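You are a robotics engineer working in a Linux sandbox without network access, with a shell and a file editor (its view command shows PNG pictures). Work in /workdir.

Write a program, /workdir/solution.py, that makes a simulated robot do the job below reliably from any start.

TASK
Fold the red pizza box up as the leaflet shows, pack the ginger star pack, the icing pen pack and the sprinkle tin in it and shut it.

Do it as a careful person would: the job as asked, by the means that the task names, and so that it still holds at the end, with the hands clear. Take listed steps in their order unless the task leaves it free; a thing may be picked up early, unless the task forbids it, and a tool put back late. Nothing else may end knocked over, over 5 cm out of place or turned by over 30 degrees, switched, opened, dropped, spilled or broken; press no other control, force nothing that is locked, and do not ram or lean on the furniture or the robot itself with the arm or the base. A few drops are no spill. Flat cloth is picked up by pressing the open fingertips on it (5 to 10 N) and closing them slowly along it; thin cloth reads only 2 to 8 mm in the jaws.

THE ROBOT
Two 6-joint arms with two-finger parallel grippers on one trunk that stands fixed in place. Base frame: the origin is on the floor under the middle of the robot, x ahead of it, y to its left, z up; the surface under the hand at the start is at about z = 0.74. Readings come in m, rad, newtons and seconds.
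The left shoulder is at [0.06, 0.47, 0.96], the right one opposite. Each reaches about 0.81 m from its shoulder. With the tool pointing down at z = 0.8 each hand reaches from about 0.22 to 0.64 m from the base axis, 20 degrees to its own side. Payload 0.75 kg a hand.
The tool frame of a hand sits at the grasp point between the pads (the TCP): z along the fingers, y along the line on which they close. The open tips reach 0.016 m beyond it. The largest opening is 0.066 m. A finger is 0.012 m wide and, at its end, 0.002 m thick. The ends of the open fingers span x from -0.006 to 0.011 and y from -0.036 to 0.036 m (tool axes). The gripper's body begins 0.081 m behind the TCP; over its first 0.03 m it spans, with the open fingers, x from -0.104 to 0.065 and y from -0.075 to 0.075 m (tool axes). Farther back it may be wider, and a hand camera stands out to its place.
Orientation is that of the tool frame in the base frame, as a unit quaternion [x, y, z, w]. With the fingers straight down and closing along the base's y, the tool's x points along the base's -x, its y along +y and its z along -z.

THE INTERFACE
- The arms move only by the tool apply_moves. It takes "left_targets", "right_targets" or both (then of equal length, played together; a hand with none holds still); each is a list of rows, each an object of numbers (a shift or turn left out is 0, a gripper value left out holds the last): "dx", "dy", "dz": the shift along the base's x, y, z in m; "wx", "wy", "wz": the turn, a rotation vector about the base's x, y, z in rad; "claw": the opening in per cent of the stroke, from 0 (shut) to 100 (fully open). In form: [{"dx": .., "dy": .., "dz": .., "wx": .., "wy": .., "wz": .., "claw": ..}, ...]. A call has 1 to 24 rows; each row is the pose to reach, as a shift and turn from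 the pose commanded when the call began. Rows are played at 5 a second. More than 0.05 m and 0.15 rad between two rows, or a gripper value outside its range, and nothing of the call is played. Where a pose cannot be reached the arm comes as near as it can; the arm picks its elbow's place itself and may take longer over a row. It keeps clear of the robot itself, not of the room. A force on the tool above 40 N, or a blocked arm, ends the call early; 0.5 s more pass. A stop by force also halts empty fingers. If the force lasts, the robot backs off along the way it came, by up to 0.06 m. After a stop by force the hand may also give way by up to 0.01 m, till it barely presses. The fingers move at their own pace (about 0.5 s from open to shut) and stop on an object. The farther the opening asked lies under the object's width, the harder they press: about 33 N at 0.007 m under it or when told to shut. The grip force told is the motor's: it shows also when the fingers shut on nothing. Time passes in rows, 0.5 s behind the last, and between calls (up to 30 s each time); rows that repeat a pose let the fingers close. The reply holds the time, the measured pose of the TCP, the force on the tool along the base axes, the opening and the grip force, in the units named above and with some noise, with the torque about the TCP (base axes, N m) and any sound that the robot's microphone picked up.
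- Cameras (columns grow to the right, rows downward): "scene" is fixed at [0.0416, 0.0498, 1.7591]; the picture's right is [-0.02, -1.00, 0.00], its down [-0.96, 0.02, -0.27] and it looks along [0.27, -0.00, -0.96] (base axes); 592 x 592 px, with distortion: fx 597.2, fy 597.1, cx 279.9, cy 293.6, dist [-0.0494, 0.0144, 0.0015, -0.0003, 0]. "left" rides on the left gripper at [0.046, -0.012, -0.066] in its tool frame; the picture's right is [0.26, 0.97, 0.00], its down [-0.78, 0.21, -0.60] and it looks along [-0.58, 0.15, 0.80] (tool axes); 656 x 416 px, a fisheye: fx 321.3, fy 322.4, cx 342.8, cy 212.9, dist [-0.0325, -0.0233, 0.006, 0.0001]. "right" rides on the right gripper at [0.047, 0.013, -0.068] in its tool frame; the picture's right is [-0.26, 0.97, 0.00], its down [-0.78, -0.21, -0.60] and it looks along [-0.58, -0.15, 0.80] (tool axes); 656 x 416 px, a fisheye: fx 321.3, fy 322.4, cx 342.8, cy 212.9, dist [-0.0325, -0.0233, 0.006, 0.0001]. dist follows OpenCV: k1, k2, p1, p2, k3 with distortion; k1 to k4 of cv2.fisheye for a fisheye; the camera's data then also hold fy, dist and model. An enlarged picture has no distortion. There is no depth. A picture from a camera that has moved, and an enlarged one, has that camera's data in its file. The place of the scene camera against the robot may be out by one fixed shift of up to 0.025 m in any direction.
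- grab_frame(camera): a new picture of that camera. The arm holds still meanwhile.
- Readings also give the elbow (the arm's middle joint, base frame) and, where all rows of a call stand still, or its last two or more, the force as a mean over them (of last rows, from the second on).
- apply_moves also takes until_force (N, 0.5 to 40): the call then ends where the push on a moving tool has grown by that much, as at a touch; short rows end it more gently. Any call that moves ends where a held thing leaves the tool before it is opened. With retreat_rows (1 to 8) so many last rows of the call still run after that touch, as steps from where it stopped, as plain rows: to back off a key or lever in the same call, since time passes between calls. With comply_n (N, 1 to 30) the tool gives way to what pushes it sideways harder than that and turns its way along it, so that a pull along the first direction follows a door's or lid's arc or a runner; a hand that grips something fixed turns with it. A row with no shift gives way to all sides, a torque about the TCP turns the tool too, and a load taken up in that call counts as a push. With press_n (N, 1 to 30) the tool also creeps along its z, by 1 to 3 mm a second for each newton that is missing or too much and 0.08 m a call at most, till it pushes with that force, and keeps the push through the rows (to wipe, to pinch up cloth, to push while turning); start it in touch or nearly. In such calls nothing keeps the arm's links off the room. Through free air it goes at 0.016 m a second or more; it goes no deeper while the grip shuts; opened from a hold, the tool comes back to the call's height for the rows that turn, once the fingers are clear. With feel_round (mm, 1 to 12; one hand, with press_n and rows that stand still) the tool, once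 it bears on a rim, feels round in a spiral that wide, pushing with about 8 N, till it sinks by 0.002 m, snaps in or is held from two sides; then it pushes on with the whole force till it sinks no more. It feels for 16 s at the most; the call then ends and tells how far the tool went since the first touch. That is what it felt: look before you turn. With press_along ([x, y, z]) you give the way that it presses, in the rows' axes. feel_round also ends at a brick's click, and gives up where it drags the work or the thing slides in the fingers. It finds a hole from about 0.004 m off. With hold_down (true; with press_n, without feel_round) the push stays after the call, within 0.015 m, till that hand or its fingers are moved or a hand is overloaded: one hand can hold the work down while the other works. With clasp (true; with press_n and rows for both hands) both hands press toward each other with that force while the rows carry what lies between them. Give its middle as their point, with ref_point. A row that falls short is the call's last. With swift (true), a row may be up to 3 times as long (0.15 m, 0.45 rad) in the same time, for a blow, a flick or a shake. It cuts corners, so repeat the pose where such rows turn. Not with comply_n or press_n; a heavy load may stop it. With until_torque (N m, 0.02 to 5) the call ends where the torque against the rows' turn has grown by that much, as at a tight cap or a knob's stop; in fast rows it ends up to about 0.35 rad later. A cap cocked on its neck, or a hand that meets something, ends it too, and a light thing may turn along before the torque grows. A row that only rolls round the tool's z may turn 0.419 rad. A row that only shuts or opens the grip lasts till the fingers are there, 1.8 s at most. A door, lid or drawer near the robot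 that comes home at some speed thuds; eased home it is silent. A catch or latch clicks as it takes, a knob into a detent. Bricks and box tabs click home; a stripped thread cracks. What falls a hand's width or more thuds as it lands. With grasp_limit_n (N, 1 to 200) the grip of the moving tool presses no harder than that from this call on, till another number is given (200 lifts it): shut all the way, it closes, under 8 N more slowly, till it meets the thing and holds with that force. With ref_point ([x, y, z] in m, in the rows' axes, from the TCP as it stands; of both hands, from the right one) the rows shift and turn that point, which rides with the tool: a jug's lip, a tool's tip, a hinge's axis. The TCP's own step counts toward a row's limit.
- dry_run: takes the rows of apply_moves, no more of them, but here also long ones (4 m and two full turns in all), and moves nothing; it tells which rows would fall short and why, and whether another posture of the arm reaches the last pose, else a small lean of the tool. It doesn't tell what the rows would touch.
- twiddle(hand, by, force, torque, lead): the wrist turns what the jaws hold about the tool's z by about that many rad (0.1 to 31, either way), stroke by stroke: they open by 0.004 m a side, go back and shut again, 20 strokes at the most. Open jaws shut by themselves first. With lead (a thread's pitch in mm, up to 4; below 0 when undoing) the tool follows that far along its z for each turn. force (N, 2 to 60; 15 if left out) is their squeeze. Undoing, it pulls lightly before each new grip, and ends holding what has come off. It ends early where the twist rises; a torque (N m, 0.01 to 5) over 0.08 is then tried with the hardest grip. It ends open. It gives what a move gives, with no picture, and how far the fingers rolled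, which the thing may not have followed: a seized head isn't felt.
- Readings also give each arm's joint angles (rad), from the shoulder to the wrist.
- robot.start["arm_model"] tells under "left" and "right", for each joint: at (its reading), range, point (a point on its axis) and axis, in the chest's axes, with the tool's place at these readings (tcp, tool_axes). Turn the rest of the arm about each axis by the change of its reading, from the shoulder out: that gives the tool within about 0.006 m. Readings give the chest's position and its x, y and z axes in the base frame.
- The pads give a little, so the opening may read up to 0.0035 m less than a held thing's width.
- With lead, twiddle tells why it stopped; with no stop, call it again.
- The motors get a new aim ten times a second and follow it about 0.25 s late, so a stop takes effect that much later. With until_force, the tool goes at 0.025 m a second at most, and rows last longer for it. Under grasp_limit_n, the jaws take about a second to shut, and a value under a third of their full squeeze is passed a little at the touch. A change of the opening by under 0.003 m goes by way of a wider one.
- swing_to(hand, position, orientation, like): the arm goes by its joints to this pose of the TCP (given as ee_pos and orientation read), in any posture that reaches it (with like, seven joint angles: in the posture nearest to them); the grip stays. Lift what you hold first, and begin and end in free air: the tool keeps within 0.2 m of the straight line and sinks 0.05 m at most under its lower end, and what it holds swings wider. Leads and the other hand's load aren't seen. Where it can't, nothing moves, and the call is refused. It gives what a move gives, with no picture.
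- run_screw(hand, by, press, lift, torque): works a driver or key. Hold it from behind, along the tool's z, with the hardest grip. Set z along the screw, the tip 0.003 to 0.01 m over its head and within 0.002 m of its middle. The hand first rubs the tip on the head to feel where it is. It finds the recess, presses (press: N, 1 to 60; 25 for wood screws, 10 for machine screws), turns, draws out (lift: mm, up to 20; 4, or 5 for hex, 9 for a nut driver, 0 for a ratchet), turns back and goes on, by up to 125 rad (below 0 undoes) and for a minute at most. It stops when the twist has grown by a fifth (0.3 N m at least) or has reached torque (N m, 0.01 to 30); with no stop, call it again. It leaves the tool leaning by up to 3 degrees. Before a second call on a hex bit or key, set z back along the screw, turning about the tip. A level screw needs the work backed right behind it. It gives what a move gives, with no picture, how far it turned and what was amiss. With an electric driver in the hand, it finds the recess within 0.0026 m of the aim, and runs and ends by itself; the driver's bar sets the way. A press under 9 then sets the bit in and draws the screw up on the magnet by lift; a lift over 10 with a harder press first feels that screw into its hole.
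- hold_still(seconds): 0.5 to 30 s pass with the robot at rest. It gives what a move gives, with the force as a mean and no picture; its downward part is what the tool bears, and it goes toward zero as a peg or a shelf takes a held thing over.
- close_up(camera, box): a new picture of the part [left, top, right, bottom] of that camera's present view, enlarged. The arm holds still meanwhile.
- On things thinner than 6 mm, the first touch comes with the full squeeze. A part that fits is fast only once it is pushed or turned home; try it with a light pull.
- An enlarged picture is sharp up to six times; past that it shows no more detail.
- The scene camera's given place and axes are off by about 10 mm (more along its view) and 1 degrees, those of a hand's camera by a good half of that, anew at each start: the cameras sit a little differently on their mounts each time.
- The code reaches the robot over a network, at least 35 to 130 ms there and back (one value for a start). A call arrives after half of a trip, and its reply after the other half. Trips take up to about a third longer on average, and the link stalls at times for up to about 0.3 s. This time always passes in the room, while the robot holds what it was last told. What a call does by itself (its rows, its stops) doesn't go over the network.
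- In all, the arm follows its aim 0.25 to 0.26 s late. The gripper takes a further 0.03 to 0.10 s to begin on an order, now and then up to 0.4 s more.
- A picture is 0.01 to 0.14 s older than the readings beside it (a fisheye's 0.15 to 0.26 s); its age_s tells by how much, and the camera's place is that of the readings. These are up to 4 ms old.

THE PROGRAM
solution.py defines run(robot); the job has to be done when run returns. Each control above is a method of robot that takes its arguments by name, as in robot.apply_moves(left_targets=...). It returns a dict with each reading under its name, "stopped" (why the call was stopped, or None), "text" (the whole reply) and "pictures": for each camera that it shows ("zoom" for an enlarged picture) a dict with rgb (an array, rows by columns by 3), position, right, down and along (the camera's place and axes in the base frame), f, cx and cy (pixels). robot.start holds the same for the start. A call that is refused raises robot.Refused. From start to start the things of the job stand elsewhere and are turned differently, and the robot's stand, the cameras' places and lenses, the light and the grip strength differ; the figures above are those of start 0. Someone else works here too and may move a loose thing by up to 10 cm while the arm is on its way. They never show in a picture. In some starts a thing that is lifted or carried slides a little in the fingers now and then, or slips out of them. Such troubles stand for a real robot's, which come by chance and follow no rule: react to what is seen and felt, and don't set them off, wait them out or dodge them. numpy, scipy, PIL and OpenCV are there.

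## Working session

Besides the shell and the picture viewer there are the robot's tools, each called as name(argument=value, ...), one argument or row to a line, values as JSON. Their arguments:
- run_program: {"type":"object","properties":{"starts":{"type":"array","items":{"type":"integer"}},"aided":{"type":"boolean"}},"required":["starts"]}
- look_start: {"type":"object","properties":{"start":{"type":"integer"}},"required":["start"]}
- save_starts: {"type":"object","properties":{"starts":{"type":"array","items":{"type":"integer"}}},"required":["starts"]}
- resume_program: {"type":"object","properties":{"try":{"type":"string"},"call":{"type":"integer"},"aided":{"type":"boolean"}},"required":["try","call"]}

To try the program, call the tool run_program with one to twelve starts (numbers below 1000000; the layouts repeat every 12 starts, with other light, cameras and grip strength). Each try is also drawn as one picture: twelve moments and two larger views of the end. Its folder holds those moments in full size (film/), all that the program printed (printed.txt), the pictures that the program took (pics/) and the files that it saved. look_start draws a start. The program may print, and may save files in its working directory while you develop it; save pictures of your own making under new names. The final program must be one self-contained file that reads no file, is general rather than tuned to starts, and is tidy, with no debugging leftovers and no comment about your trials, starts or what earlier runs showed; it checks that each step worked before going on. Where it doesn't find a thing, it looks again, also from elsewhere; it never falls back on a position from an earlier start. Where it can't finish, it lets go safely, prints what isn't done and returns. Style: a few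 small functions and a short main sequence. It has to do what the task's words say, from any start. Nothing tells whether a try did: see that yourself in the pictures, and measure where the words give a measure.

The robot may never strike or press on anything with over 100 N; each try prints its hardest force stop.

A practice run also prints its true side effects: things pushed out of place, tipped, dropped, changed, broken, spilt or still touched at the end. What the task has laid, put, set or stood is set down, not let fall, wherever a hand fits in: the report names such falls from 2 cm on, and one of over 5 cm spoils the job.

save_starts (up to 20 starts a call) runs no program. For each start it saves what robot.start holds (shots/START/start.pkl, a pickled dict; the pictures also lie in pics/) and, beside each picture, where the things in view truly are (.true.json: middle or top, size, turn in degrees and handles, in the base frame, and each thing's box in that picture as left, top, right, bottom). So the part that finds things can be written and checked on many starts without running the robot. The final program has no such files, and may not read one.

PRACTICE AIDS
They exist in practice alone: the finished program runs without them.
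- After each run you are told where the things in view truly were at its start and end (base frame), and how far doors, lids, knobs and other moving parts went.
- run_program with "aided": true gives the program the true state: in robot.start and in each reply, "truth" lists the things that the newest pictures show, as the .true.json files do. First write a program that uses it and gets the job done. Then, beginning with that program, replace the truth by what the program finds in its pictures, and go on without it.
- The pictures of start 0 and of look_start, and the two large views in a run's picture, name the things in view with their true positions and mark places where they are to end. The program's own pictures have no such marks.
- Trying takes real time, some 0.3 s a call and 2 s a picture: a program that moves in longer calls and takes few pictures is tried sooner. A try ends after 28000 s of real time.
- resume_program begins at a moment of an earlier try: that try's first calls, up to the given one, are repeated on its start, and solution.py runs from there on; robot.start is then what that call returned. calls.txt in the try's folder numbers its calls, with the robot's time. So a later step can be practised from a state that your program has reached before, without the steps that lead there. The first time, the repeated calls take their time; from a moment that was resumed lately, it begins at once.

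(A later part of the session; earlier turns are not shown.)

```bash
cd /workdir && cat parts/f_fold.py parts/g_pair.py parts/h_place.py
```

```text
# ---------------------------------------------------------------- folding with one hand

PAD_SLOPE, CLAW_STEP, HOLD, LEAN, DRAW = 0.09, 0.0034, 18, 42, 0.012
FLAPS = {"inner": (49.7, (0,)), "flap": (44.3, (0, 30, -30)), **{("side", s): (53.2, (0, -30, 30, -60, 60)) for s in (1, -1)},
         **{("wing", s): (44, (-236, -260, -212)) for s in (1, -1)}}


def overfold(rest):
    """How far a crease must be folded to spring back to this angle."""
    return 13 + rest / 0.6


class Flap:
    """A flap and the hand that folds it. The inner fingertip holds the card down `back` metres inside the
    crease, the hand leans about that tip, and the outer finger moves the flap."""

    def __init__(self, arms, box, name):
        panel, (length, places) = PANELS[name], FLAPS[name]
        self.name, self.angle, self.length = name, box.angles.get(name, 0), length / 1000
        self.out, self.width, self.back = box.way(*np.cross(EZ, panel.axis)), self.underside(self.angle).real.max(), 0.007
        options = []
        for along in places:
            self.origin = box.at(*(panel.pivot * 1000 + np.abs(panel.axis) * along + EZ * CARD * 1000))
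            for self.finger in (1, -1):
                aims = [self.aim(lean, 0.055) for lean in (-3, 10, 25, LEAN)]
                options += [(arm, aims, self.origin, self.finger) for arm in arms]
        option, self.comfort = choose(options, box.bent({name: 0}).rims())
        if option is None:
            raise Failed(f"the {name} is out of reach")
        self.arm, _, self.origin, self.finger = option

    def aim(self, lean, gap, push=0, **more):
        cos, sin = np.cos(np.radians(lean)), np.sin(np.radians(lean))
        tool = axes(sin * self.out - cos * EZ, -self.finger * (cos * self.out + sin * EZ))
        return Aim(self.origin - self.out * self.back, tool, gap, self.finger, -push * (EZ + 0.2 * self.out), **more)

    def underside(self, angle):
        """The flap's lower face at this angle, as complex numbers: outward from the crease, and up."""
        way = np.exp(1j * np.radians(angle))
        return np.linspace(0, self.length, 200) * way - 0.5j * CARD * (1 + way)

    def gap(self, angle, lean):
        """The opening at which the outer finger touches the flap at this angle."""
        seen = (self.underside(angle) + self.back) * np.exp(-1j * np.radians(lean))
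        return (seen.real - PAD_SLOPE * seen.imag)[seen.imag >= min(0, seen.imag.max())].max()

    def press(self, *aims):
        return self.arm.move(*aims, press=HOLD)

    def straddle(self, gap):
        """Come down with the outer finger clear of the flap's edge and press the inner one on the card."""
        above, height = self.aim(-3, gap).shifted(EZ * 0.005), self.underside(self.angle).imag.max() + 0.015
        need = self.back + self.width + 0.006 if height > 0.02 else gap
        clear = above.shifted(self.out * max(need - JAWS, 0), gap=min(max(need, gap + CLAW_STEP * (need > gap)), JAWS))
        self.arm.travel(clear.shifted(EZ * height), TABLE + max(height, 0.075), 0.01)
        landed = self.arm.move(clear, above) and self.arm.settle(above) and \
            self.arm.move(self.aim(-3, gap), self.aim(-3, gap, HOLD)) and self.press(self.aim(-3, gap, HOLD, rows=2))
        self.find_tip()
        return landed

    def find_tip(self):
        self.back = (self.origin - self.arm.now().tip(self.finger)) @ self.out

    def leave(self, *aims):
        last = replace(aims[-1] if aims else self.arm.aim, push=EZ * 0, rows=1)
        for _ in range(3):
            if self.arm.move(*aims, last, last.shifted(0.03 * (EZ - last.tool[:, 2]))):
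                break
            aims, last = (), self.arm.aim.shifted(EZ * 0.005, gap=JAWS, rows=3)

    def pinch(self):
        """Lift a low flap: squeeze it between its edge and the crease and lean the hand."""
        arm, low = self.arm, self.angle < 4
        self.back = 0.0055 if self.name == "inner" else 0.008 + 0.0001 * self.angle
        wide = min(self.gap(self.angle, -3) + (0.003 if low else 0.002), JAWS)
        going = self.straddle(wide)
        for squeeze in 0.0025 + wide - self.gap(self.angle, -3) + CLAW_STEP * np.arange(3):
            if going and arm.grip() < (8 if low else 4):
                going = self.press(replace(arm.aim, squeeze=max(squeeze, CLAW_STEP), rows=2))
                NOTE("closed", self)
        if not going:
            return self.leave()
        claw, first = arm.aim.gap - arm.aim.squeeze, arm.gap()
        self.find_tip()
        path = []
        for lean in np.linspace(-1, LEAN, 24):
            shrink = max(self.back, 0) * (np.cos(np.radians(self.angle)) - np.cos(np.radians(self.angle + 1.1 * lean + 3)))
            held = claw - CLAW_STEP * np.floor(shrink / CLAW_STEP + 0.45)
            path.append(self.aim(lean, first - shrink, HOLD, squeeze=first - shrink - held).shifted(-self.out * DRAW * lean / LEAN))
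        going = self.press(*path)
        NOTE("leant", self)
        self.find_tip()
        self.leave(*[self.aim(22, first, 12, squeeze=0.002, rows=4), self.aim(17, wide + 0.002, 3, rows=3)] * going)

    def bend(self, target):
        """Fold a raised flap over, as far toward the target as one stroke can."""
        self.back = min(JAWS + 0.003 - self.width, 0.85 * self.length)
        wide, lean = min(self.back + self.width + 0.012, JAWS), 38
        if not self.straddle(wide):
            return self.leave()
        limit = lean + 80
        if self.back > 0.016:
            limit = lean + 90 + np.degrees(np.arcsin(self.back * np.cos(np.radians(lean + 5)) / self.length))
        upright = self.aim(-3, min(self.gap(min(target - 40, 72), -3), wide), HOLD, rows=6)
        leaning = self.aim(lean, self.gap(min(target, lean + 72), lean), HOLD, rows=10)
        over = self.aim(lean, self.gap(min(target, limit), lean), HOLD, rows=6)
        going = self.press(upright, leaning, over)
        NOTE(("over", round(limit)), self)
        self.leave(*[replace(leaning, push=-EZ * 8, rows=3), self.aim(10, wide, 4, rows=5)] * going)


# ---------------------------------------------------------------- folding with two hands

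ABOVE_WALLS = TABLE + 0.085
FINGER = np.array([mm(x, y, -h) for h in range(0, 60, 3) for x in (-4.8 - 0.35 * h, 4.8 + 0.21 * h)
                   for y in (0.09 * h, 1.5 + 0.41 * h)])


def swept(aims):
    return np.vstack([aim.hull(LATTICE) for aim in aims])


def hold_down(arm, points, avoid):
    """Press the box down at one of the points, keeping clear of the points to avoid."""
    options = ((arm, [Aim(point, tool, 0)]) for point in points for tool in arm.stances(point, (0, 15, 30, 45)))
    option, comfort = choose(options, avoid)
    NOTE(("hold", round(comfort, 1)))
    if comfort < 0:
        raise Failed(f"the {arm.name} hand finds no place to hold the box")
    aim = option[1][0]
    aim = aim.shifted(EZ * 0.0048 * abs(aim.tool[2, 0]))
    arm.travel(aim.shifted(EZ * 0.008), ABOVE_WALLS, 0.002)
    pressed = replace(aim, push=-EZ * 12)
    arm.move(aim, pressed) and arm.move(replace(pressed, rows=3), press=12, hold_down=True)


def let_go(arm):
    arm.move(arm.aim.shifted(EZ * 0.01, push=EZ * 0, rows=2), arm.aim.shifted(EZ * 0.05, push=EZ * 0, rows=1))


def touch(box, name, angle, place, tool, finger=0, gap=0.0, **more):
    """One fingertip, or both shut, against the outside of a side or an ear that is folded to this angle."""
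    spin, shift = box.bent({name: angle}).frames()[name]
    flesh = np.vstack([FINGER * vec(1, f, 1) for f in (1, -1) if f != -finger]) @ tool.T @ spin
    depth = flesh[np.abs(place[0] + flesh[:, 0]) < 0.134, 2].max() + CARD / 2
    return Aim(shift + spin @ (place - EZ * depth), tool, gap, finger, **more)


def side_strokes(arms, box, s, target):
    """The ways to push a raised side over and down: the arm, the aims there and the aims back."""
    first = box.angles["side", s] - 14
    for y in (0, -45, 45):
        for arm in arms:
            for tool in arm.stances(box.at(81 * s, y), (0, 15)):
                aims = [touch(box, ("side", s), angle, mm(121 * s, y, 0), tool, rows=4, push=-EZ * 3 * (angle > 125))
                        for angle in np.linspace(first, target, 6)]
                yield arm, aims, [replace(aim, push=EZ * 0, rows=2) for aim in aims[-2::-1]]


def ear_strokes(arms, box, name, target):
    """The ways to turn an ear in. The outer finger pushes it low down, so that the side stays up; then the
    inner finger takes over and squeezes it toward the side."""
    _, s, e = name
    first, place, box = box.angles.get(name, 0) - 14, mm(97 * s, 125 * e, 0), box.bent({("side", s): 88})
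    for lean in (15, 25, 35):
        for outer in (1, -1):
            tool = axes(box.way(0, -e * np.tan(np.radians(lean)), -1), box.way(outer * s, 0))
            aims = [touch(box, name, angle, place, tool, outer, 0.036, rows=2) for angle in np.linspace(first, 85, 9)]
            aims.append(replace(aims[-1], gap=0, rows=4))
            for angle in np.linspace(85, target, 9):
                aim = touch(box, name, angle, place, tool, -outer, rows=2)
                spare = np.interp(angle, (target - 25, target), (0.009, 0))
                aims.append(replace(aim, gap=0.083 + spare - (aim.point - box.at(0, 0)) @ box.way(s, 0)))
            aims[10].rows = 6
            yield from ((arm, aims, aims[-1:10:-1] + [aims[10].shifted(box.way(0, 0.008 * e))]) for arm in arms)


def stroke(arms, box, strokes, holds):
    """Make the most comfortable of the strokes while the other hand holds the box at one of the points."""
    (arm, there, back), comfort = choose(strokes)
    NOTE(("stroke", arm.name, round(comfort, 1)))
    holder, = (other for other in arms if other is not arm)
    arm.park()
    hold_down(holder, holds[holder.side], np.vstack([box.rims(), swept(there[::2])]))
    if arm.travel(there[0], ABOVE_WALLS, 0.002) and arm.move(*there[1:5]):
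        NOTE("begun")
        arm.move(*there[5:], there[-1])
        NOTE("swept")
        arm.move(*back)
    let_go(arm)
    let_go(holder)


class Chain:
    """A row of panels that one hand moves while the other holds the floor. Points in the row's middle plane
    are complex numbers: outward from its first crease, and up."""

    def __init__(self, box, names, lengths, finger, across=0):
        panel = PANELS[names[0]]
        self.box, self.names, self.lengths, self.finger = box, names, mm(*lengths), finger
        self.origin = box.at(across, panel.pivot[1] * 1000, CARD * 500)
        self.out, self.angles = box.way(*np.cross(EZ, panel.axis)), vec(*(box.angles.get(name, 0) for name in names))

    def face(self, angles, short=0.0):
        """The point on the outside of the last panel, this far short of its end."""
        ways = np.exp(1j * np.radians(np.cumsum(angles)))
        return ways @ self.lengths[:len(ways)] - ways[-1] * (short + 0.5j * CARD)

    def aim(self, point, lean, gap=JAWS, outer=False, **more):
        """The inner or the outer fingertip at this point, with the fingers pointing inward by the lean."""
        cos, sin = np.cos(np.radians(lean)), np.sin(np.radians(lean))
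        tool = axes(-sin * self.out - cos * EZ, self.finger * (sin * EZ - cos * self.out))
        return Aim(self.origin + self.out * point.real + EZ * point.imag, tool, gap,
                   -self.finger if outer else self.finger, **more)

    def scoop(self, angles, lean=45):
        """The outer finger under the end of the row."""
        tip = self.face(angles) - 0.018 * np.exp(1j * np.radians(max(sum(angles), 85 - lean)))
        return self.aim(complex(tip.real, max(tip.imag, 0.005)), lean, outer=True)

    def raising(self, upright, folded):
        """The aims that scoop the row up to the first set of angles and push it on to the second."""
        start = self.scoop(self.angles)
        angles = np.vstack([np.linspace(self.angles, upright, 22), np.linspace(upright, folded, 9)])
        return [start.shifted(self.out * 0.026), replace(start, rows=4)] + [self.scoop(a) for a in angles]

    def span(self, inner, outer, **more):
        """The inner and the outer fingertip at these points."""
        return self.aim(inner, -np.degrees(np.angle(outer - inner)), abs(outer - inner), **more)

    def space(self, *poses):
        return np.vstack([self.box.bent(dict(zip(self.names, angles))).rims() for angles in poses])


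def front_stages(chain):
    """The aims that raise the front wall, get the outer finger behind it, roll the inner wall over the ears
    and squeeze it home."""
    _, top, inner = chain.angles
    hooked = [90, max(top, 10), max(inner, 62 - max(top, 10))]
    tip = chain.face(hooked, 0.016)
    change = [chain.aim(tip, 45, 0, outer=True, rows=5), chain.aim(tip, 25, 0, rows=4), chain.aim(tip, 25, 0.06, rows=5),
              chain.aim(tip, 44, 0.06, rows=4), chain.span(tip, 0.002 + 0.043j, rows=3)]
    states = [(12, 65), (12, 78), (15, 92), (25, 100), (40, 102), (60, 100), (75, 95), (90, 90)]
    tips = [chain.face([90, *state], 0.016) for state in states if sum(state) > sum(hooked[1:])]
    down = [chain.span(tip, complex(0.0025, min(0.043, tip.imag)), push=-EZ * 3, rows=3) for tip in tips]
    return chain.raising([90, top, inner], hooked), change, down, [replace(down[-1], squeeze=0.008, rows=4)]


def fold_front(arms, box):
    """Raise the front wall and lock the inner wall over the ears."""
    chains = [Chain(box, ["front", "top", "inner"], [52.9, 7.1, 49.7], finger) for finger in (1, -1)]
    (arm, aims, chain), comfort = choose((arm, sum(front_stages(c), [])[::3], c) for c in chains for arm in arms)
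    NOTE(("front", round(comfort, 1)))
    holder, = (other for other in arms if other is not arm)
    arm.park()
    avoid = np.vstack([swept(aims[-9:]), chain.space((90, 0, 0), (90, 45, 0), (90, 90, 0))])
    hold_down(holder, [box.at(0, y, 3) for y in (-20, -45)], avoid)
    stages = front_stages(chain)
    going = arm.travel(stages[0][0], TABLE + 0.02 + max(chain.face(chain.angles).imag, 0.065))
    for aims in stages:
        for i in range(0, len(aims), 11 if len(aims) > 9 else 1):
            going = going and arm.move(*aims[i:i + (11 if len(aims) > 9 else 1)])
            NOTE("front")
    arm.move(replace(arm.aim, point=arm.aim.tip(), finger=0, gap=max(arm.gap(), 0.025), squeeze=0, push=EZ * 0, rows=3))
    NOTE("opened")
    let_go(arm)
    let_go(holder)


def lid_chains(box):
    return [Chain(box, ["back", "lid"], [53, 163.2], finger) for finger in (1, -1)]


def lid_lift(box, finger):
    """The aims that raise the flat lid by its flap."""
    frames = [box.bent({"back": angle}).frames()["flap"] for angle in np.linspace(box.angles.get("back", 0), 44, 14)]
    return [Aim(shift + spin @ mm(0, -327, 0), axes(spin[:, 1], finger * spin[:, 2]), CARD, squeeze=0.003)
            for spin, shift in frames]


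def lid_push(chain):
    """The aims that bring the lid over, till one finger holds it ajar and the other backs the back wall."""
    return chain.raising([92, chain.angles[1]], [92, 45]) + [chain.aim(chain.face([92, 45], 0.085), 45, rows=7),
                                chain.aim(chain.face([90, 55], 0.107), 45, rows=4)]


def lid_tuck(box, finger):
    """The aims that take the lid's front corner between the fingers, steer the flap in and press the lid shut."""
    chain, flap = Chain(box, ["back", "lid", "flap"], [53, 163.2, 44.3], finger), box.angles["flap"]
    states = [(55, flap - 25, 0.04), (55, flap, 0.04), (55, 112, 0.04), (62, 112, 0.026), (68, 110, 0.026),
              (73, 107, 0.026), (81, 101, 0.026)]
    aims = [chain.aim(chain.face([90, lid, flap], 0.022), -45, gap, rows=3) for lid, flap, gap in states]
    return aims + [chain.aim(chain.face([90, 81], 0.018), 0, 0.026, True, rows=9),
                   chain.aim(chain.face([90, 90], 0.018), 0, 0.026, True, push=-EZ * 8, rows=6)]


def shut_lid(arms, box):
    (arm, aims, chain), comfort = choose((arm, lid_push(c)[::2], c) for c in lid_chains(box) for arm in arms)
    NOTE(("push", round(comfort, 1)))
    holder, = (other for other in arms if other is not arm)
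    arm.park()
    avoid = np.vstack([swept(aims[-6:]), chain.space((90, 30), (90, 45), (90, 55))])
    hold_down(holder, [box.at(0, 83, 56) if box.angles["front"] > 80 else box.at(0, 110, 3)], avoid)
    if box.angles.get("back", 0) < 10:
        (_, aims), comfort = choose((arm, lid_lift(box, finger)) for finger in (1, -1))
        NOTE(("lift", round(comfort, 1)))
        arm.travel(replace(aims[0], gap=0.03, squeeze=0), ABOVE_WALLS)
        arm.move(replace(aims[0], rows=4))
        arm.move(*aims)
        NOTE("lifted")
        arm.move(*aims[:5:-1], replace(aims[5], gap=0.03, squeeze=0, rows=3))
        let_go(arm)
        NOTE("released")
        LOOK(arm, box)
    chain = Chain(box, chain.names, chain.lengths * 1000, chain.finger)
    aims = lid_push(chain)
    arm.travel(aims[0], TABLE + 0.07 + chain.face(chain.angles).imag)
    for i in range(0, len(aims), 6):
        arm.move(*aims[i:i + 6])
        NOTE("lid")
    holder.move(holder.aim.shifted(EZ * 0.004, push=EZ * 0, rows=2), holder.aim.shifted(box.way(0, 0.07, 0.03), push=EZ * 0))
    (_, aims), comfort = choose(((holder, lid_tuck(box, finger)) for finger in (1, -1)), swept([arm.aim]))
    NOTE(("tuck", round(comfort, 1)))
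    holder.travel(aims[0].shifted(box.way(0, 0.04, 0)), 0, 0.01)
    holder.settle(aims[0])
    for aim in aims[1:]:
        holder.move(aim)
        NOTE("tuck")
    let_go(holder)
    arm.move(arm.aim.shifted(box.way(0, -0.02, 0.05)))


# ---------------------------------------------------------------- moving the box

def drag_box(arms, box, goal):
    """Slide the box to the goal (x, y) with the fingertips pressed on it."""
    way = vec(*(goal - box.pose[:2]), 0)
    points = [box.at(0, y, 3) for y in (0, -40, 40, -200, 160)]
    options = ((arm, [Aim(point, tool, 0), Aim(point + 1.1 * way, tool, 0)])
               for point in points for arm in arms for tool in arm.stances(point, (0, 15, 30)))
    (arm, (start, end)), _ = choose(options, box.rims())
    MAKE_WAY(arm)
    arm.travel(start.shifted(EZ * 0.008), ABOVE_WALLS, 0.004)
    arm.move(start, replace(start, push=-EZ * 15))
    arm.move(replace(end, push=unit(way) * 6 - EZ * 15, rows=max(int(np.linalg.norm(way) / 0.015), 4)), press=15)
    let_go(arm)


def carry_box(arms, box, goal):
    """Take the box by a raised side and slide it to the goal (x, y, yaw)."""
    count = int(np.abs((goal - box.pose) / vec(0.012, 0.012, 0.04)).max()) + 3

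    def grips(s, y, lean, finger, steps):
        for pose in np.linspace(box.pose, goal, steps):
            moved = Box(pose)
            yield Aim(moved.at(81.5 * s, y, 36), axes(moved.way(0, lean, -1), moved.way(finger, 0)), CARD, squeeze=0.003)

    ways = [(s, y, lean, finger) for lean in (0, 0.3, -0.3) for y in (0, -40, 40) for s in (1, -1) for finger in (1, -1)
            if box.angles.get(("side", s), 0) > 60]
    (arm, _, way), _ = choose((arm, list(grips(*way, 3)), way) for way in ways for arm in arms)
    aims = list(grips(*way, count))
    MAKE_WAY(arm)
    arm.travel(replace(aims[0], gap=0.05, squeeze=0), ABOVE_WALLS, 0.002)
    arm.move(replace(aims[0], rows=5))
    arm.move(*aims, aims[-1], replace(aims[-1], gap=0.05, squeeze=0, rows=4))
    let_go(arm)
```

```bash
cd /workdir && cat src/dbg.py src/y6.py; wc runs/042_start*/log.txt
```

```text
import pickle,time
np.set_printoptions(precision=4,suppress=True,linewidth=200)
LOG=open('log.txt','w')
def log(*a): print(*a,file=LOG,flush=True)
SHORT={'left side':('side',1),'right side':('side',-1),'left front ear':('ear',1,1),'right front ear':('ear',-1,1),'left back ear':('ear',1,-1),'right back ear':('ear',-1,-1),'front wall':'front','wall top':'top','inner wall':'inner','back wall':'back','lid':'lid','lid flap':'flap','left lid wing':('wing',1),'right lid wing':('wing',-1)}
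def nm(k): return k if isinstance(k,str) else k[0]+''.join('+-'[v<0] for v in k[1:])
def truth(r): return {t['name'].replace('red pizza box ',''):t for t in r.get('truth',[])}
def tangles(r): return {SHORT[n]:t['now'] for n,t in truth(r).items() if n in SHORT}
def tpose(r):
    T=truth(r); b=T.get('red pizza box')
    if not b: return None
    for n,a in(('front wall',0),('back wall',0),('left side',1),('right side',1)):
        if n in T and 'axis' in T[n]: pass
    yaw=np.radians(b['yaw']+180); yaw=(yaw+np.pi)%(2*np.pi)-np.pi
    return vec(*b['centre'][:2],yaw)
def fmt(ang,m=.7): return ' '.join(f'{nm(k)}={v:.0f}' for k,v in ang.items() if abs(v)>=m)
def draw(view,box,reach=3):
    e=Edges(view,box,reach); im=view.rgb.copy(); fr=box.frames()
    for n,p in PANELS.items():
        for q in view.project(p.rim@fr[n][0].T+fr[n][1]): cv2.circle(im,tuple(int(round(a)) for a in np.clip(q,-9,999)),0,(0,0,255),-1)
    for q in e.found: cv2.circle(im,tuple(int(round(a)) for a in q),1,(0,255,0),-1)
    return im[...,::-1]
def dump(name,arm,views,**k):
    pickle.dump(dict(views=[dict(rgb=v.rgb,q=v.q) for v in views],error=arm.error,mask=arm.mask,**k),open(name,'wb'))
import os
def which(robot):
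    for d in os.listdir('/workdir/shots'):
        st=pickle.load(open(f'/workdir/shots/{d}/start.pkl','rb'))
        if np.allclose(st['right_ee_pos'],robot.start['right_ee_pos'],atol=.003) and abs(st['pictures']['right']['f']-robot.start['pictures']['right']['f'])<.01: return d
    return 'x'
class Rig:
    """Calibrated arms plus the true box state mapped into their frame."""
    def __init__(s,robot):
        global G; G=s
        s.robot=robot; s.name=which(robot); f=f'/workdir/tmp/rig2_{s.name}.pkl'; s.arms=s.right,s.left=Arm(robot,'right'),Arm(robot,'left'); s.last=s.right; s.shots=[]
        if os.path.exists(f) and s.name!='x': d=pickle.load(open(f,'rb'))
        else:
            s.left.park(); box,views=survey(s.right); calibrate(s.right,box,views,.006); dump('cal.pkl',s.right,views,pose=box.pose); s.right.park()
            _,views=survey(s.left)
            try: calibrate(s.left,box,views,1e-5)
            except Failed as e: log(e)
            dump('call.pkl',s.left,views,pose=box.pose); s.left.park()
            d=dict(error=[a.error for a in s.arms],mask=[a.mask for a in s.arms],pose=box.pose,true=tpose(robot.start)); pickle.dump(d,open('rig.pkl','wb'))
            log('cal',s.name,box.pose,d['true'],'t=%.0f'%s.left.reading['time_s']); [log((a.error*1e3).round(0)) for a in s.arms]
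        for a,e,m in zip(s.arms,d['error'],d['mask']): a.error,a.mask=e,m; a.aim=a.now()
        s.d=d; s.box=Box(d['pose'].copy()); s.true(robot.start)
    def true(s,r=None):
        r=r or s.last.reading; T=truth(r); d=s.d
        s.box.angles.update(tangles(r)); p=tpose(r); s.things={k:t for k,t in T.items() if k in('ginger star pack','icing pen pack','sprinkle tin')}
        if p is not None:
            if 'front wall' in T and 'back wall' in T:
                v=np.array(T['front wall']['pivot'])-T['back wall']['pivot']; p[2]=(p[2]+2*np.arctan2(-v[0],v[1]))/3
            dy=d['pose'][2]-d['true'][2]; s.box.pose=np.r_[d['pose'][:2]+rotation(EZ*dy)[:2,:2]@(p[:2]-d['true'][:2]),p[2]+dy]; s.tilt=T['red pizza box'].get('tilt')
        return s.box
    def local(s,P): return ((P-s.box.at(0,0))@rotation(EZ*s.box.pose[2])*1e3).round(1)
    said={}
    def brief(g,tag,keep=(),tips=True):
        arm=g.last; g.true(); n=arm.now(); k=arm.aim.finger or 1; i,o=g.local(n.tip(k)),g.local(n.tip(-k)); r=arm.reading
        log(tag,'| %.0f %.0f %.1f'%(*g.box.pose[:2]*1e3,np.degrees(g.box.pose[2])),g.tilt or '',fmt({k:v for k,v in g.box.angles.items() if abs(v-g.said.get(k,0))>1.5 or k in keep},0),
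            ('| %s %.0f %.0f %.0f / %.0f %.0f e%s G%.0f F%s'%(arm.name[0],*i,*o[1:],((n.point-arm.aim.tip())@rotation(EZ*g.box.pose[2])*1e3).round().astype(int),arm.grip(),np.round(r[arm.name+'_ft_force']).astype(int)))*tips)
        g.said={k:(v if abs(v-g.said.get(k,0))>1.5 or k in keep else g.said.get(k,0)) for k,v in g.box.angles.items()}
    def shot(g,arm,tag=''):
        v=arm.look(); g.true(); g.shots.append(dict(jpg=cv2.imencode('.png',v.rgb)[1],q=v.q,arm=arm.name,pose=g.box.pose.copy(),angles=dict(g.box.angles),tag=tag,things=g.things,other=[a.now() for a in g.arms if a is not arm][0].__dict__))
    def save(g): pickle.dump(dict(shots=g.shots,d=g.d,name=g.name),open('shots.pkl','wb'))
VERB=True; SHOTS=False
def NOTE(tag,flap=None):
    if flap:
        box=Box(G.box.pose,dict(G.box.angles)); G.true(); p=PANELS[flap.name]; sp,sh=G.box.frames()[p.parent]
        b=(sh+sp@p.pivot-flap.arm.now().tip(flap.finger))@flap.out
        print(' %s%s b%.0f w%.0f G%.0f,'%(tag[0] if isinstance(tag,str) else tag[1],'/'.join('%.0f'%G.box.angles.get(n,0) for n in (['top','inner'] if flap.name=='inner' else [flap.name])),b*1e3,flap.arm.gap()*1e3,flap.arm.grip()),end='',file=LOG)
    elif isinstance(tag,tuple): print(' [%s]'%' '.join(map(str,tag)),end='',file=LOG)
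    else: G.brief('  '+str(tag))
def LOOK(arm,box): G.true(); box.pose=G.box.pose.copy(); box.angles.update(G.box.angles)
def MAKE_WAY(arm): [a.park() for a in G.arms if a is not arm]
def copy(g): g.true(); return Box(g.box.pose.copy(),dict(g.box.angles))
_move=Arm.move
T0=time.time(); log('began',time.strftime('%H:%M:%S'))
def _m(self,*aims,**k):
    ok=_move(self,*aims,**k)
    if 'G' in globals(): G.last=self
    if not ok: log('  STOP',self.name,(self.reading['stopped'] or '')[:110],[str(self.reading[k])[:90] for k in self.reading if 'reach' in k])
    t=self.reading['text']
    for w in('click','thud','crack'):
        if w in t: log('  SOUND',t[max(t.find(w)-40,0):t.find(w)+40].replace('\n',' '),[k for k in self.reading if w in str(self.reading[k]) and k not in('text','truth','pictures')])
    return ok
Arm.move=_m
def stamp(g): return 't=%.0f/%.0f'%(g.last.reading['time_s'],time.time()-T0)
def inspect(g,arm,target,tag,distance=.23):
    now=arm.read_joints(); opts=[glance(arm,target,h,(l,0),distance) for h in range(0,360,30) for l in(0,.35)]
    opts=[a for a in opts if arm.comfort(a)>.5]
    if not opts: return log('no view',tag)
    arm.travel(min(opts,key=lambda a:np.abs(arm.joints(a)-now).sum()),TABLE+.085,.02); g.shot(arm,tag)
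def middle(box,name):
    name='inner' if name=='roll' else name; spin,shift=box.frames()[name]; return shift+spin@PANELS[name].corners.mean(0)
def tfold(g,name,rest,tries=9):
    for k in range(tries):
        f=Flap(g.arms,copy(g),name)
        if f.angle>rest: break
        MAKE_WAY(f.arm)
        if f.angle<30: f.pinch()
        else: f.bend(overfold(rest+6))
        g.brief(' => %s %s %s%+d c=%.1f'%(nm(name),stamp(g),f.arm.name[0],f.finger,f.comfort),keep=[name],tips=False)
        if SHOTS: inspect(g,f.arm,middle(g.box,name),nm(name))
        station(g)
def station(g,tol=.02):
    box=copy(g); up=max(box.angles.get(('side',s),0) for s in(1,-1))>60; d=box.pose-g.goal
    if np.linalg.norm(d[:2])>tol or up and abs(d[2])>.12:
        carry_box(g.arms,box,g.goal) if up else drag_box(g.arms,box,g.goal[:2]); g.brief('carried' if up else 'dragged',tips=False)
def holds(b): return {1:[b.at(0,115,3)],-1:[b.at(0,-200,3)]}
def ears(g,e,target):
    for s in(1,-1):
        n=('ear',s,e); b=copy(g); stroke(g.arms,b,ear_strokes([g.right if e<0 else g.left],b,n,target),holds(b)); g.brief('ear '+stamp(g),keep=[n],tips=False)
def sides(g,target):
    for s in(1,-1):
        n=('side',s); b=copy(g); stroke(g.arms,b,side_strokes([g.right],b,s,target),holds(b)); g.brief('side '+stamp(g),keep=[n],tips=False)
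import traceback
def attempt(f,*a):
    try: f(*a)
    except Exception: log(traceback.format_exc()[-500:])
def run(robot):
    global DRAW
    g=Rig(robot); g.left.park(); g.goal=vec(.41,-.21,0); station(g); station(g); v=g.name
    DRAW={'9':.012,'10':.02}.get(v,.012)
    for s in (-1,1): tfold(g,('side',s),76 if v=='10' else 55,8)
    if v!='5': tfold(g,'inner',14,6)
    g.goal=vec(.39,-.04,0); station(g)
    if v!='10': attempt(sides,g,164)
    attempt(ears,g,-1,167)
    if v!='5':
        attempt(ears,g,1,165); station(g,.015)
        attempt(fold_front,g.arms,copy(g)); g.right.park(); inspect(g,g.left,g.box.at(0,70,30),'front'); g.brief('front '+stamp(g),keep=PANELS,tips=False); g.save()
        if g.box.angles['inner']<80: return
    for n,r in((('wing',1),74),(('wing',-1),74),('flap',70)): attempt(tfold,g,n,r,8)
    station(g,.01); attempt(shut_lid,g.arms,copy(g)); g.right.park(); inspect(g,g.left,g.box.at(0,50,50),'end'); g.brief('end '+stamp(g),keep=PANELS,tips=False); g.save()
   61  1105  5119 runs/042_start10/log.txt
   79   703  4606 runs/042_start5/log.txt
   54  1047  4671 runs/042_start9/log.txt
  194  2855 14396 total
```

```bash
cd /workdir && for s in 9 10 5; do echo "=== $s"; cat runs/042_start$s/log.txt; done
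```

```text
=== 9
began 00:01:17
dragged | 424 -202 0.4   
 c0 b3 w58 G2, c0 b4 w56 G7, c0 b3 w56 G16, l15 b2 w48 G0, => side- t=41/32 r+1 c=1.2 | 434 -203 0.4  side-=15 
dragged | 408 -211 1.4   
 c15 b9 w58 G2, c15 b9 w57 G13, l58 b-0 w48 G0, => side- t=74/58 r+1 c=1.2 | 430 -213 0.9  side-=29 
dragged | 407 -211 1.4   
 c29 b11 w54 G3, c31 b10 w51 G7, l85 b10 w42 G0, => side- t=106/82 r+1 c=1.2 | 422 -211 1.9  side-=41 
 150111 b23 w29 G0, => side- t=128/97 r-1 c=1.2 | 431 -211 2.1  side-=57 
dragged | 407 -209 2.9   
 c0 b3 w59 G0, c0 b0 w56 G1, c0 b-1 w53 G4, l2 b-2 w49 G0, => side+ t=174/127 r+1 c=0.8 | 404 -209 3.1  side+=1 
 c1 b8 w61 G5, c1 b7 w59 G9, l12 b6 w54 G0, => side+ t=197/145 r+1 c=0.8 | 408 -207 2.9  side+=12 
 c12 b9 w59 G5, l65 b7 w53 G0, => side+ t=217/162 r+1 c=0.8 | 409 -204 1.9  side+=30 
 c30 b10 w53 G3, c31 b9 w51 G7, l87 b8 w42 G0, => side+ t=238/180 r+1 c=0.9 | 410 -202 1.9  side+=46 
 152114 b25 w31 G0, => side+ t=257/198 r+1 c=0.8 | 406 -202 1.9  side+=59 
 c0/-0 b5 w56 G8, l1/9 b3 w50 G0, => inner t=282/227 r-1 c=0.5 | 410 -205 2.4  inner=9 
 c-1/8 b1 w53 G1, c-1/8 b0 w50 G6, l5/48 b-1 w49 G0, => inner t=304/248 r-1 c=0.5 | 412 -210 3.1  inner=20 
dragged | 399 -46 4.9  side-=55 
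 [stroke right 0.2] [hold 1.2]  STOP right stopped in row 2 (right hand): the force on the tool passed its limit at 45 N (the readings are from after the []
side t=347/284 | 399 -46 4.9  side+=57 
 [stroke right -0.0] [hold 1.2]  begun | 401 -45 5.4  side-=134 | r -64 -42 28 / -42 28 e[-7  3 -2] G24 F[-8 -5  4]
  swept | 406 -41 7.3  ear--=-14 side-=144 ear-+=-14 | r -58 -42 23 / -42 23 e[-4  5  8] G25 F[-11 -10  19]
side t=379/315 | 405 -40 7.3  ear--=-3 side-=77 ear-+=-3 
 [stroke right 0.9] [hold 1.2]  begun | 406 -40 7.9   | r 59 -121 15 / -121 15 e[ 0 -1 -3] G0 F[ 7  4 -4]
  swept | 407 -40 7.9  side+=45 | r 69 -45 19 / -45 19 e[ 1 -1  2] G0 F[-6 -6  2]
ear t=432/361 | 407 -40 8.4  ear+-=-1 
 [stroke right 1.2] [hold 1.2]  begun | 407 -40 8.4  ear--=31 side-=87 | r -64 -119 17 / -119 17 e[-2  1 -1] G0 F[-6 -4  2]
  swept | 383 -22 -6.8 4 ear--=88 side-=81 back=-6 front=4 ear++=2 | r -23 -85 14 / -90 14 e[  4 -11  -3] G20 F[ -2 -11   5]
ear t=483/404 | 382 -23 -6.8  ear--=51 side-=71 back=-0 front=0 
 [stroke left 0.8] [hold 1.2]  begun | 383 -23 -6.8  ear++=-2 | l 62 125 13 / 124 14 e[ 2  6 -4] G0 F[ 6 -4 -3]
  swept | 384 -23 -6.8   | l 70 48 17 / 49 17 e[ 3  5 -1] G0 F[-6  5  2]
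ear t=533/443 | 386 -24 -7.6  ear++=-2 
 [stroke left 1.2] [hold 1.2]  begun | 386 -24 -7.6  side-=83 ear-+=32 | l -64 120 18 / 120 17 e[-2  0  0] G1 F[-6  5  2]
  swept | 389 -30 -7.6  side-=86 ear-+=165 | l -71 50 17 / 50 17 e[ 2  1 -1] G1 F[-2  4  2]
ear t=575/476 | 389 -30 -7.6  side-=75 ear-+=90 
carried | 390 -39 0.1  side-=77 
 [front 1.0] [hold 1.2]  front | 390 -39 -0.1  inner=32 top=7 front=22 | l -0 160 58 / 113 103 e[ 1  4 -3] G1 F[ 0  1 -5]
  front | 390 -39 -0.1  inner=37 top=9 front=67 | l 4 94 94 / 47 140 e[4 3 2] G0 F[-4  6  3]
  front | 390 -39 -0.1  inner=43 top=11 front=89 | l 4 56 85 / 11 132 e[ 4 -1  8] G0 F[-2  4  5]
  front | 390 -39 -0.1  inner=41 ear-+=97 front=92 | l 2 54 84 / 54 84 e[ 3 -2  6] G23 F[ 0 -1  6]
  front | 390 -39 -0.1  inner=36 ear-+=108 top=9 front=94 | l 3 58 82 / 58 82 e[4 2 4] G23 F[-4  6  3]
  front | 390 -39 -0.1  side-=76 inner=39 ear-+=104 | l 2 55 84 / 108 58 e[ 2 -2  5] G0 F[ 4 -4  1]
  front | 390 -39 -0.1  inner=37 ear-+=106 | l 2 57 82 / 100 41 e[2 1 4] G0 F[1 0 4]
  front | 390 -39 -0.1  ear-+=112 | l 3 59 79 / 91 46 e[3 3 1] G0 F[1 1 4]
  front | 390 -39 -0.1  side-=74 inner=40 ear-+=137 top=11 front=99 | l 3 55 73 / 91 47 e[3 2 3] G1 F[-4  5  6]
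  front | 390 -39 -0.1  inner=47 ear-+=143 top=14 front=101 | l 3 51 68 / 89 49 e[3 0 5] G2 F[-3  4  6]
  front | 390 -39 -0.1  side-=71 inner=62 | l 4 49 61 / 86 52 e[ 4 -3  8] G1 F[-2  3  7]
  front | 390 -39 -0.1   | l 4 49 60 / 83 59 e[ 4 -6 17] G0 F[-4  6 15]
  front | 390 -39 -0.1  ear-+=145 top=16 | l 4 49 60 / 78 59 e[  4 -11  25] G0 F[ 0 -2 23]
  front | 390 -39 -0.1  side-=73 | l 4 49 60 / 73 58 e[  4 -17  32] G8 F[-2  0 24]
  front | 390 -39 -0.1  ear-+=151 top=18 front=103 | l 4 53 59 / 72 58 e[  5 -18  35] G9 F[ 1 -4 25]
  front | 391 -39 -0.1  side-=68 ear-+=155 front=106 | l 4 56 58 / 70 56 e[  6 -20  36] G10 F[ 2 -7 21]
  front | 391 -39 -0.1  side-=60 inner=48 ear-+=148 top=22 front=111 | l 5 62 58 / 66 57 e[  6 -20  37] G3 F[ 2 -7 19]
  opened | 391 -39 -0.1  side-=52 inner=44 ear-+=159 top=20 front=118 | l 5 80 52 / 55 54 e[  7 -16  33] G2 F[ 2 -6 14]
front t=664/544 | 388 -64 0.4  ear--=50 side-=61 back=-0 inner=35 wing-=0 ear-+=91 lid=-0 top=9 front=65 ear+-=-1 side+=46 wing+=0 flap=1 ear++=-1 
=== 10
began 00:01:17
dragged | 412 -201 4.7   
 c0 b4 w59 G0, c0 b3 w57 G4, c0 b2 w55 G8, l46 b2 w52 G4, => side- t=38/28 r+1 c=1.1 | 429 -195 6.5  side-=19 
dragged | 406 -212 7.7   
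 c19 b9 w56 G3, c19 b9 w56 G12, l25 b4 w45 G0, => side- t=73/56 r+1 c=1.1 | 432 -207 7.5  side-=25 
dragged | 410 -213 8.1   
 c25 b9 w55 G4, l75 b8 w48 G0, => side- t=103/79 r+1 c=1.1 | 427 -209 8.7  side-=36 
 148130 b19 w14 G1, => side- t=118/91 r+1 c=1.1 | 438 -207 8.9  side-=64 
carried | 423 -209 -1.5   
 166142 b39 w24 G8, => side- t=145/111 r+1 c=1.1 | 430 -209 -1.5  side-=72 ear-+=-2 ear--=-2 
 166140 b39 w24 G4, => side- t=163/125 r+1 c=1.1 | 440 -209 -1.8  side-=75 ear--=0 
carried | 414 -210 -0.5   
 165142 b40 w25 G2,  STOP right stopped in row 2 (right hand): the force on the tool passed its limit at 40 N (the readings are from after the []
 => side- t=191/146 r+1 c=1.1 | 434 -209 -1.7  side-=78 
carried | 413 -210 -0.5   
 c0 b6 w59 G5, c0 b5 w58 G8, l20 b-2 w50 G0, => side+ t=230/174 r+1 c=0.8 | 401 -206 -2.7  side+=20 
 c20 b9 w57 G4, c20 b8 w56 G9, l67 b-0 w46 G0, => side+ t=253/197 r+1 c=0.9 | 388 -201 -5.3  side+=33 
carried | 411 -210 -0.3   
 146121 b10 w11 G0, => side+ t=300/240 r+1 c=0.8 | 398 -212 -0.3  side+=64 
 165141 b40 w26 G6,  STOP right stopped in row 2 (right hand): the force on the tool passed its limit at 40 N (the readings are from after the []
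 => side+ t=316/256 r+1 c=0.9 | 385 -212 1.1  side+=74 
carried | 408 -209 0.3   
 167134 b31 w23 G0, => side+ t=362/288 r+1 c=0.8 | 396 -211 0.9  side+=76 
 165140 b39 w25 G5,  STOP right stopped in row 3 (right hand): the force on the tool passed its limit at 40 N (the readings are from after the []
 => side+ t=379/303 r+1 c=0.9 | 387 -210 1.9  side+=78 
carried | 408 -208 -0.3   
 c0/-0 b5 w55 G9, l10/38 b5 w53 G3, => inner t=421/339 r-1 c=0.5 | 417 -215 2.5  side-=77 inner=14 
 c0/13 b4 w53 G5, l8/55 b3 w49 G4, => inner t=440/357 r-1 c=0.6 | 422 -224 4.5  inner=22 
carried | 393 -41 -1.1  side-=78 
 [stroke right 1.2] [hold 1.2]  begun | 393 -41 -1.1  side+=81 ear+-=31 | r 66 -122 18 / -121 18 e[ 4 -2  0] G1 F[ 7  2 -4]
  swept | 396 -40 0.5  side+=87 ear+-=166 | r 71 -49 19 / -50 19 e[ 5 -4  2] G2 F[-2 -5  3]
ear t=505/408 | 395 -38 0.7  side+=78 ear+-=91 
 [stroke right 0.9] [hold 1.2]  begun | 395 -38 0.7  side-=87 ear--=35 | r -65 -118 17 / -118 17 e[-3  2 -1] G0 F[-6 -4  2]
  swept | 388 -14 -11.1  side-=92 ear--=101 | r -48 -89 13 / -92 13 e[  0 -11  -5] G2 F[ -8 -16   7]
ear t=551/445 | 383 -20 -11.3  side-=78 ear--=56 
 [stroke left 0.5] [hold 1.2]  begun | 383 -20 -11.3  ear++=29 | l 66 123 16 / 123 16 e[ 4  4 -2] G0 F[ 8 -4 -4]
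  swept | 427 -36 -24.4  side+=72 ear++=40 | l 11 55 17 / 58 17 e[0 0 0] G0 F[-8  7  3]
ear t=601/482 | 426 -36 -24.2  ear++=40 
 [stroke left 0.8] [hold 1.2]  begun | 426 -36 -24.4  ear-+=32 | l -64 120 18 / 120 18 e[-2  1  0] G0 F[-8  6  1]
  swept | 383 -20 -11.5  side-=70 ear-+=45 | l -11 51 18 / 54 18 e[1 1 0] G0 F[ 6 -5 -2]
ear t=639/515 | 383 -20 -11.5  ear-+=45 
carried | 389 -38 -0.9  side-=79 
 [front 0.9] [hold 0.6]  front | 390 -38 -0.9  side-=74 front=18 top=7 inner=39 | l -1 159 56 / 112 102 e[ 1  4 -5] G0 F[-1  2 -7]
  front | 390 -38 -1.1  side-=60 front=58 ear-+=71 top=12 side+=57 inner=50 ear++=70 | l 2 94 92 / 47 138 e[3 4 0] G1 F[-6  8  2]
  front | 390 -38 -1.1  side-=66 front=81 ear-+=89 side+=66 inner=56 ear++=89 | l 2 56 85 / 10 131 e[ 4 -2  7] G0 F[-5  6  6]
  front | 390 -38 -1.1  side-=69 top=10 side+=69 | l 2 51 87 / 51 87 e[ 3 -5  9] G17 F[ 3 -4  8]
  front | 390 -38 -1.1  ear-+=86 inner=58 ear++=86 | l 2 55 85 / 55 85 e[ 4 -1  6] G17 F[-4  5  4]
  front | 390 -38 -1.1  side-=71 front=75 ear-+=84 top=12 side+=71 inner=67 ear++=84 | l 2 54 83 / 109 57 e[ 4 -2  4] G1 F[ 6 -6  2]
  front | 390 -38 -1.1  front=73 inner=69 | l 2 56 82 / 100 41 e[3 0 4] G1 F[ 1 -1  4]
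  front | 390 -38 -1.1  front=81 ear-+=87 top=8 inner=64 ear++=87 | l 2 60 80 / 92 46 e[3 4 1] G3 F[0 2 4]
  front | 390 -38 -1.1  front=87 ear-+=95 ear++=95 | l 2 52 78 / 89 51 e[ 4 -1  7] G3 F[-3  4  7]
  front | 390 -38 -1.1  front=91 ear-+=103 ear++=103 | l 3 47 73 / 86 54 e[ 4 -4 10] G2 F[-3  3  9]
  front | 390 -38 -1.1  side-=74 front=96 ear-+=110 side+=74 inner=65 ear++=110 | l 3 44 69 / 81 60 e[ 4 -8 16] G1 F[-5  4 14]
  front | 390 -39 -1.1  ear-+=112 top=10 ear++=112 | l 4 45 67 / 79 66 e[  5 -11  24] G0 F[-5  6 18]
  front | 390 -39 -1.1  side-=75 side+=75 inner=68 | l 4 45 66 / 73 64 e[  5 -17  31] G0 F[ 0 -5 22]
  front | 390 -39 -1.1  inner=70 | l 4 46 65 / 68 64 e[  5 -22  38] G3 F[ 2 -6 25]
  front | 390 -39 -1.1  top=13 inner=68 | l 4 52 64 / 68 63 e[  5 -22  40] G0 F[ 3 -9 26]
  front | 390 -39 -1.1  ear-+=114 ear++=114 | l 4 57 64 / 68 63 e[  5 -22  43] G0 F[ 2 -8 27]
  front | 390 -39 -1.1  side-=77 top=17 side+=77 inner=66 | l 4 64 63 / 68 63 e[  5 -19  42] G2 F[-2 -1 28]
  opened | 390 -39 -1.1  front=89 ear-+=102 inner=72 ear++=105 | l 4 74 63 / 51 65 e[  5 -22  44] G0 F[-1 -5 24]
front t=723/580 | 384 -78 0.7  side-=77 front=52 ear-+=77 back=0 ear--=56 top=5 side+=76 inner=41 ear++=77 ear+-=90 lid=-0 wing-=0 wing+=0 flap=0 
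=== 5
began 00:01:17
dragged | 411 -202 -21.6   
 c0 b8 w61 G6, c0 b6 w60 G12, l50 b6 w56 G6, => side- t=44/32 r-1 c=1.2 | 420 -207 -20.6  side-=22 
 c22 b9 w57 G5, l27 b10 w47 G0, => side- t=63/47 r-1 c=1.2 | 427 -211 -21.3  side-=22 
 c22 b10 w58 G5, l75 b9 w49 G0, => side- t=83/62 r-1 c=1.2 | 435 -216 -20.8  side-=36 
dragged | 407 -212 -19.6   
 148111 b18 w27 G0, => side- t=116/85 r-1 c=1.2 | 415 -215 -19.7  side-=57 
 c0 b4 w60 G0, c0 b4 w58 G4, c0 b3 w55 G6, l0 b3 w48 G0, => side+ t=136/100 r+1 c=1.2 | 416 -214 -19.7  side+=0 
 c0 b7 w62 G5, c0 b7 w58 G6, c0 b6 w58 G11, l9 b6 w50 G0, => side+ t=162/120 r+1 c=1.2 | 415 -213 -20.3  side+=9 
 c9 b9 w61 G5, l22 b7 w55 G0, => side+ t=183/137 r+1 c=1.2 | 413 -211 -20.8  side+=22 
 c22 b10 w57 G6, l28 b9 w44 G0, => side+ t=203/153 r+1 c=1.2 | 406 -209 -21.3  side+=25 
 c25 b10 w55 G6, l79 b8 w45 G0, => side+ t=223/170 r+1 c=1.2 | 395 -204 -19.9  side+=40 
 150115 b24 w28 G0, => side+ t=241/185 r+1 c=1.2 | 391 -203 -19.6  side+=60 
dragged | 411 -212 -21.0  side-=56 
  STOP right stopped in row 3 (right hand): the force on the tool passed its limit at 40 N (the readings are from after the []
dragged | 412 -204 -21.0   
 [stroke right 1.2] [hold 0.1]  begun | 410 -204 -21.5  side+=128 | r 74 -6 18 / -6 18 e[ 18  -8 -12] G21 F[11  1  1]
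  swept | 410 -203 -21.3  side+=136 ear+-=-2 ear++=-2 | r 77 -4 10 / -4 10 e[31 -4 -4] G20 F[12 -3 14]
  STOP right stopped in row 10 (right hand): the force on the tool passed its limit at 40 N (the readings are from after th []
side t=304/250 | 407 -203 -22.7  side+=74 
 [stroke right 1.2] [hold -0.3]n],tips=False)
                             ~~~~~~^^^^^^^^^^^^^^^^^^^^^^^^^^^^^^^^^^^^^^^^^^^^^^^^^^^^^^
  File "solution.py", line 795, in stroke
    hold_down(holder, holds[holder.side], np.vstack([box.rims(), swept(there[::2])]))
    ~~~~~~~~~^^^^^^^^^^^^^^^^^^^^^^^^^^^^^^^^^^^^^^^^^^^^^^^^^^^^^^^^^^^^^^^^^^^^^^^^
  File "solution.py", line 740, in hold_down
    raise Failed(f"the {arm.name} hand finds no place to hold the box")
<run_path>.Failed: the left hand finds no place to hold the box

 [stroke right 1.0] [hold 0.1]n _m
    ok=_move(self,*aims,**k)
  File "solution.py", line 241, in move
    self.reading = self.robot.apply_moves(**{self.name + "_targets": rows}, **options)
                   ~~~~~~~~~~~~~~~~~~~~~~^^^^^^^^^^^^^^^^^^^^^^^^^^^^^^^^^^^^^^^^^^^^^
    return self._answer()
           ~~~~~~~~~~~~^^
Refused: row 1 steps farther than a row can; nothing moved

n _m
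    ok=_move(self,*aims,**k)
  File "solution.py", line 241, in move
    self.reading = self.robot.apply_moves(**{self.name + "_targets": rows}, **options)
                   ~~~~~~~~~~~~~~~~~~~~~~^^^^^^^^^^^^^^^^^^^^^^^^^^^^^^^^^^^^^^^^^^^^^
    return self._answer()
           ~~~~~~~~~~~~^^
Refused: row 1 steps farther than a row can; nothing moved

  STOP right  ["row 2 (row 2: the arm would meet the robot's body; short by 0.009 m and 0.0 rad)"]
  STOP right  ["row 1 (row 1: the arm would meet the robot's body; short by 0.021 m and 0.0 rad)"]
 => wing- t=330/267 r-1 c=-1.1 | 407 -203 -22.7  wing-=0 
carried | 385 -40 1.0   
 c0 b5 w51 G7, c0 b4 w50 G12, l51 b5 w46 G6, => wing- t=379/306 r+1 c=0.9 | 396 -38 1.7  wing-=22 
 c22 b9 w48 G5, l77 b11 w40 G0, => wing- t=396/321 r+1 c=0.9 | 403 -38 2.5  wing-=37 
 162132 b27 w18 G0, => wing- t=415/338 r+1 c=1.0 | 411 -36 3.5  wing-=70 
carried | 387 -40 0.7   
 166146 b33 w19 G0, => wing- t=446/361 r+1 c=0.9 | 392 -40 0.7  wing-=78 
 c0 b6 w51 G5, c1 b7 w50 G10, l50 b6 w46 G5, => flap t=470/378 r+1 c=1.2 | 398 -29 -0.5  flap=22 
 c22 b10 w48 G5, l80 b9 w40 G0, => flap t=489/392 r+1 c=1.2 | 398 -19 -1.5  flap=45 
carried | 386 -36 -0.5   
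 165136 b32 w21 G0, => flap t=525/417 r+1 c=1.2 | 387 -30 -0.5  flap=73 
carried | 387 -37 -0.5   
 [push 1.2] [hold 1.1]n _m
    ok=_move(self,*aims,**k)
  File "solution.py", line 241, in move
    self.reading = self.robot.apply_moves(**{self.name + "_targets": rows}, **options)
                   ~~~~~~~~~~~~~~~~~~~~~~^^^^^^^^^^^^^^^^^^^^^^^^^^^^^^^^^^^^^^^^^^^^^
    return self._answer()
           ~~~~~~~~~~~~^^
Refused: row 1 steps farther than a row can; nothing moved
```

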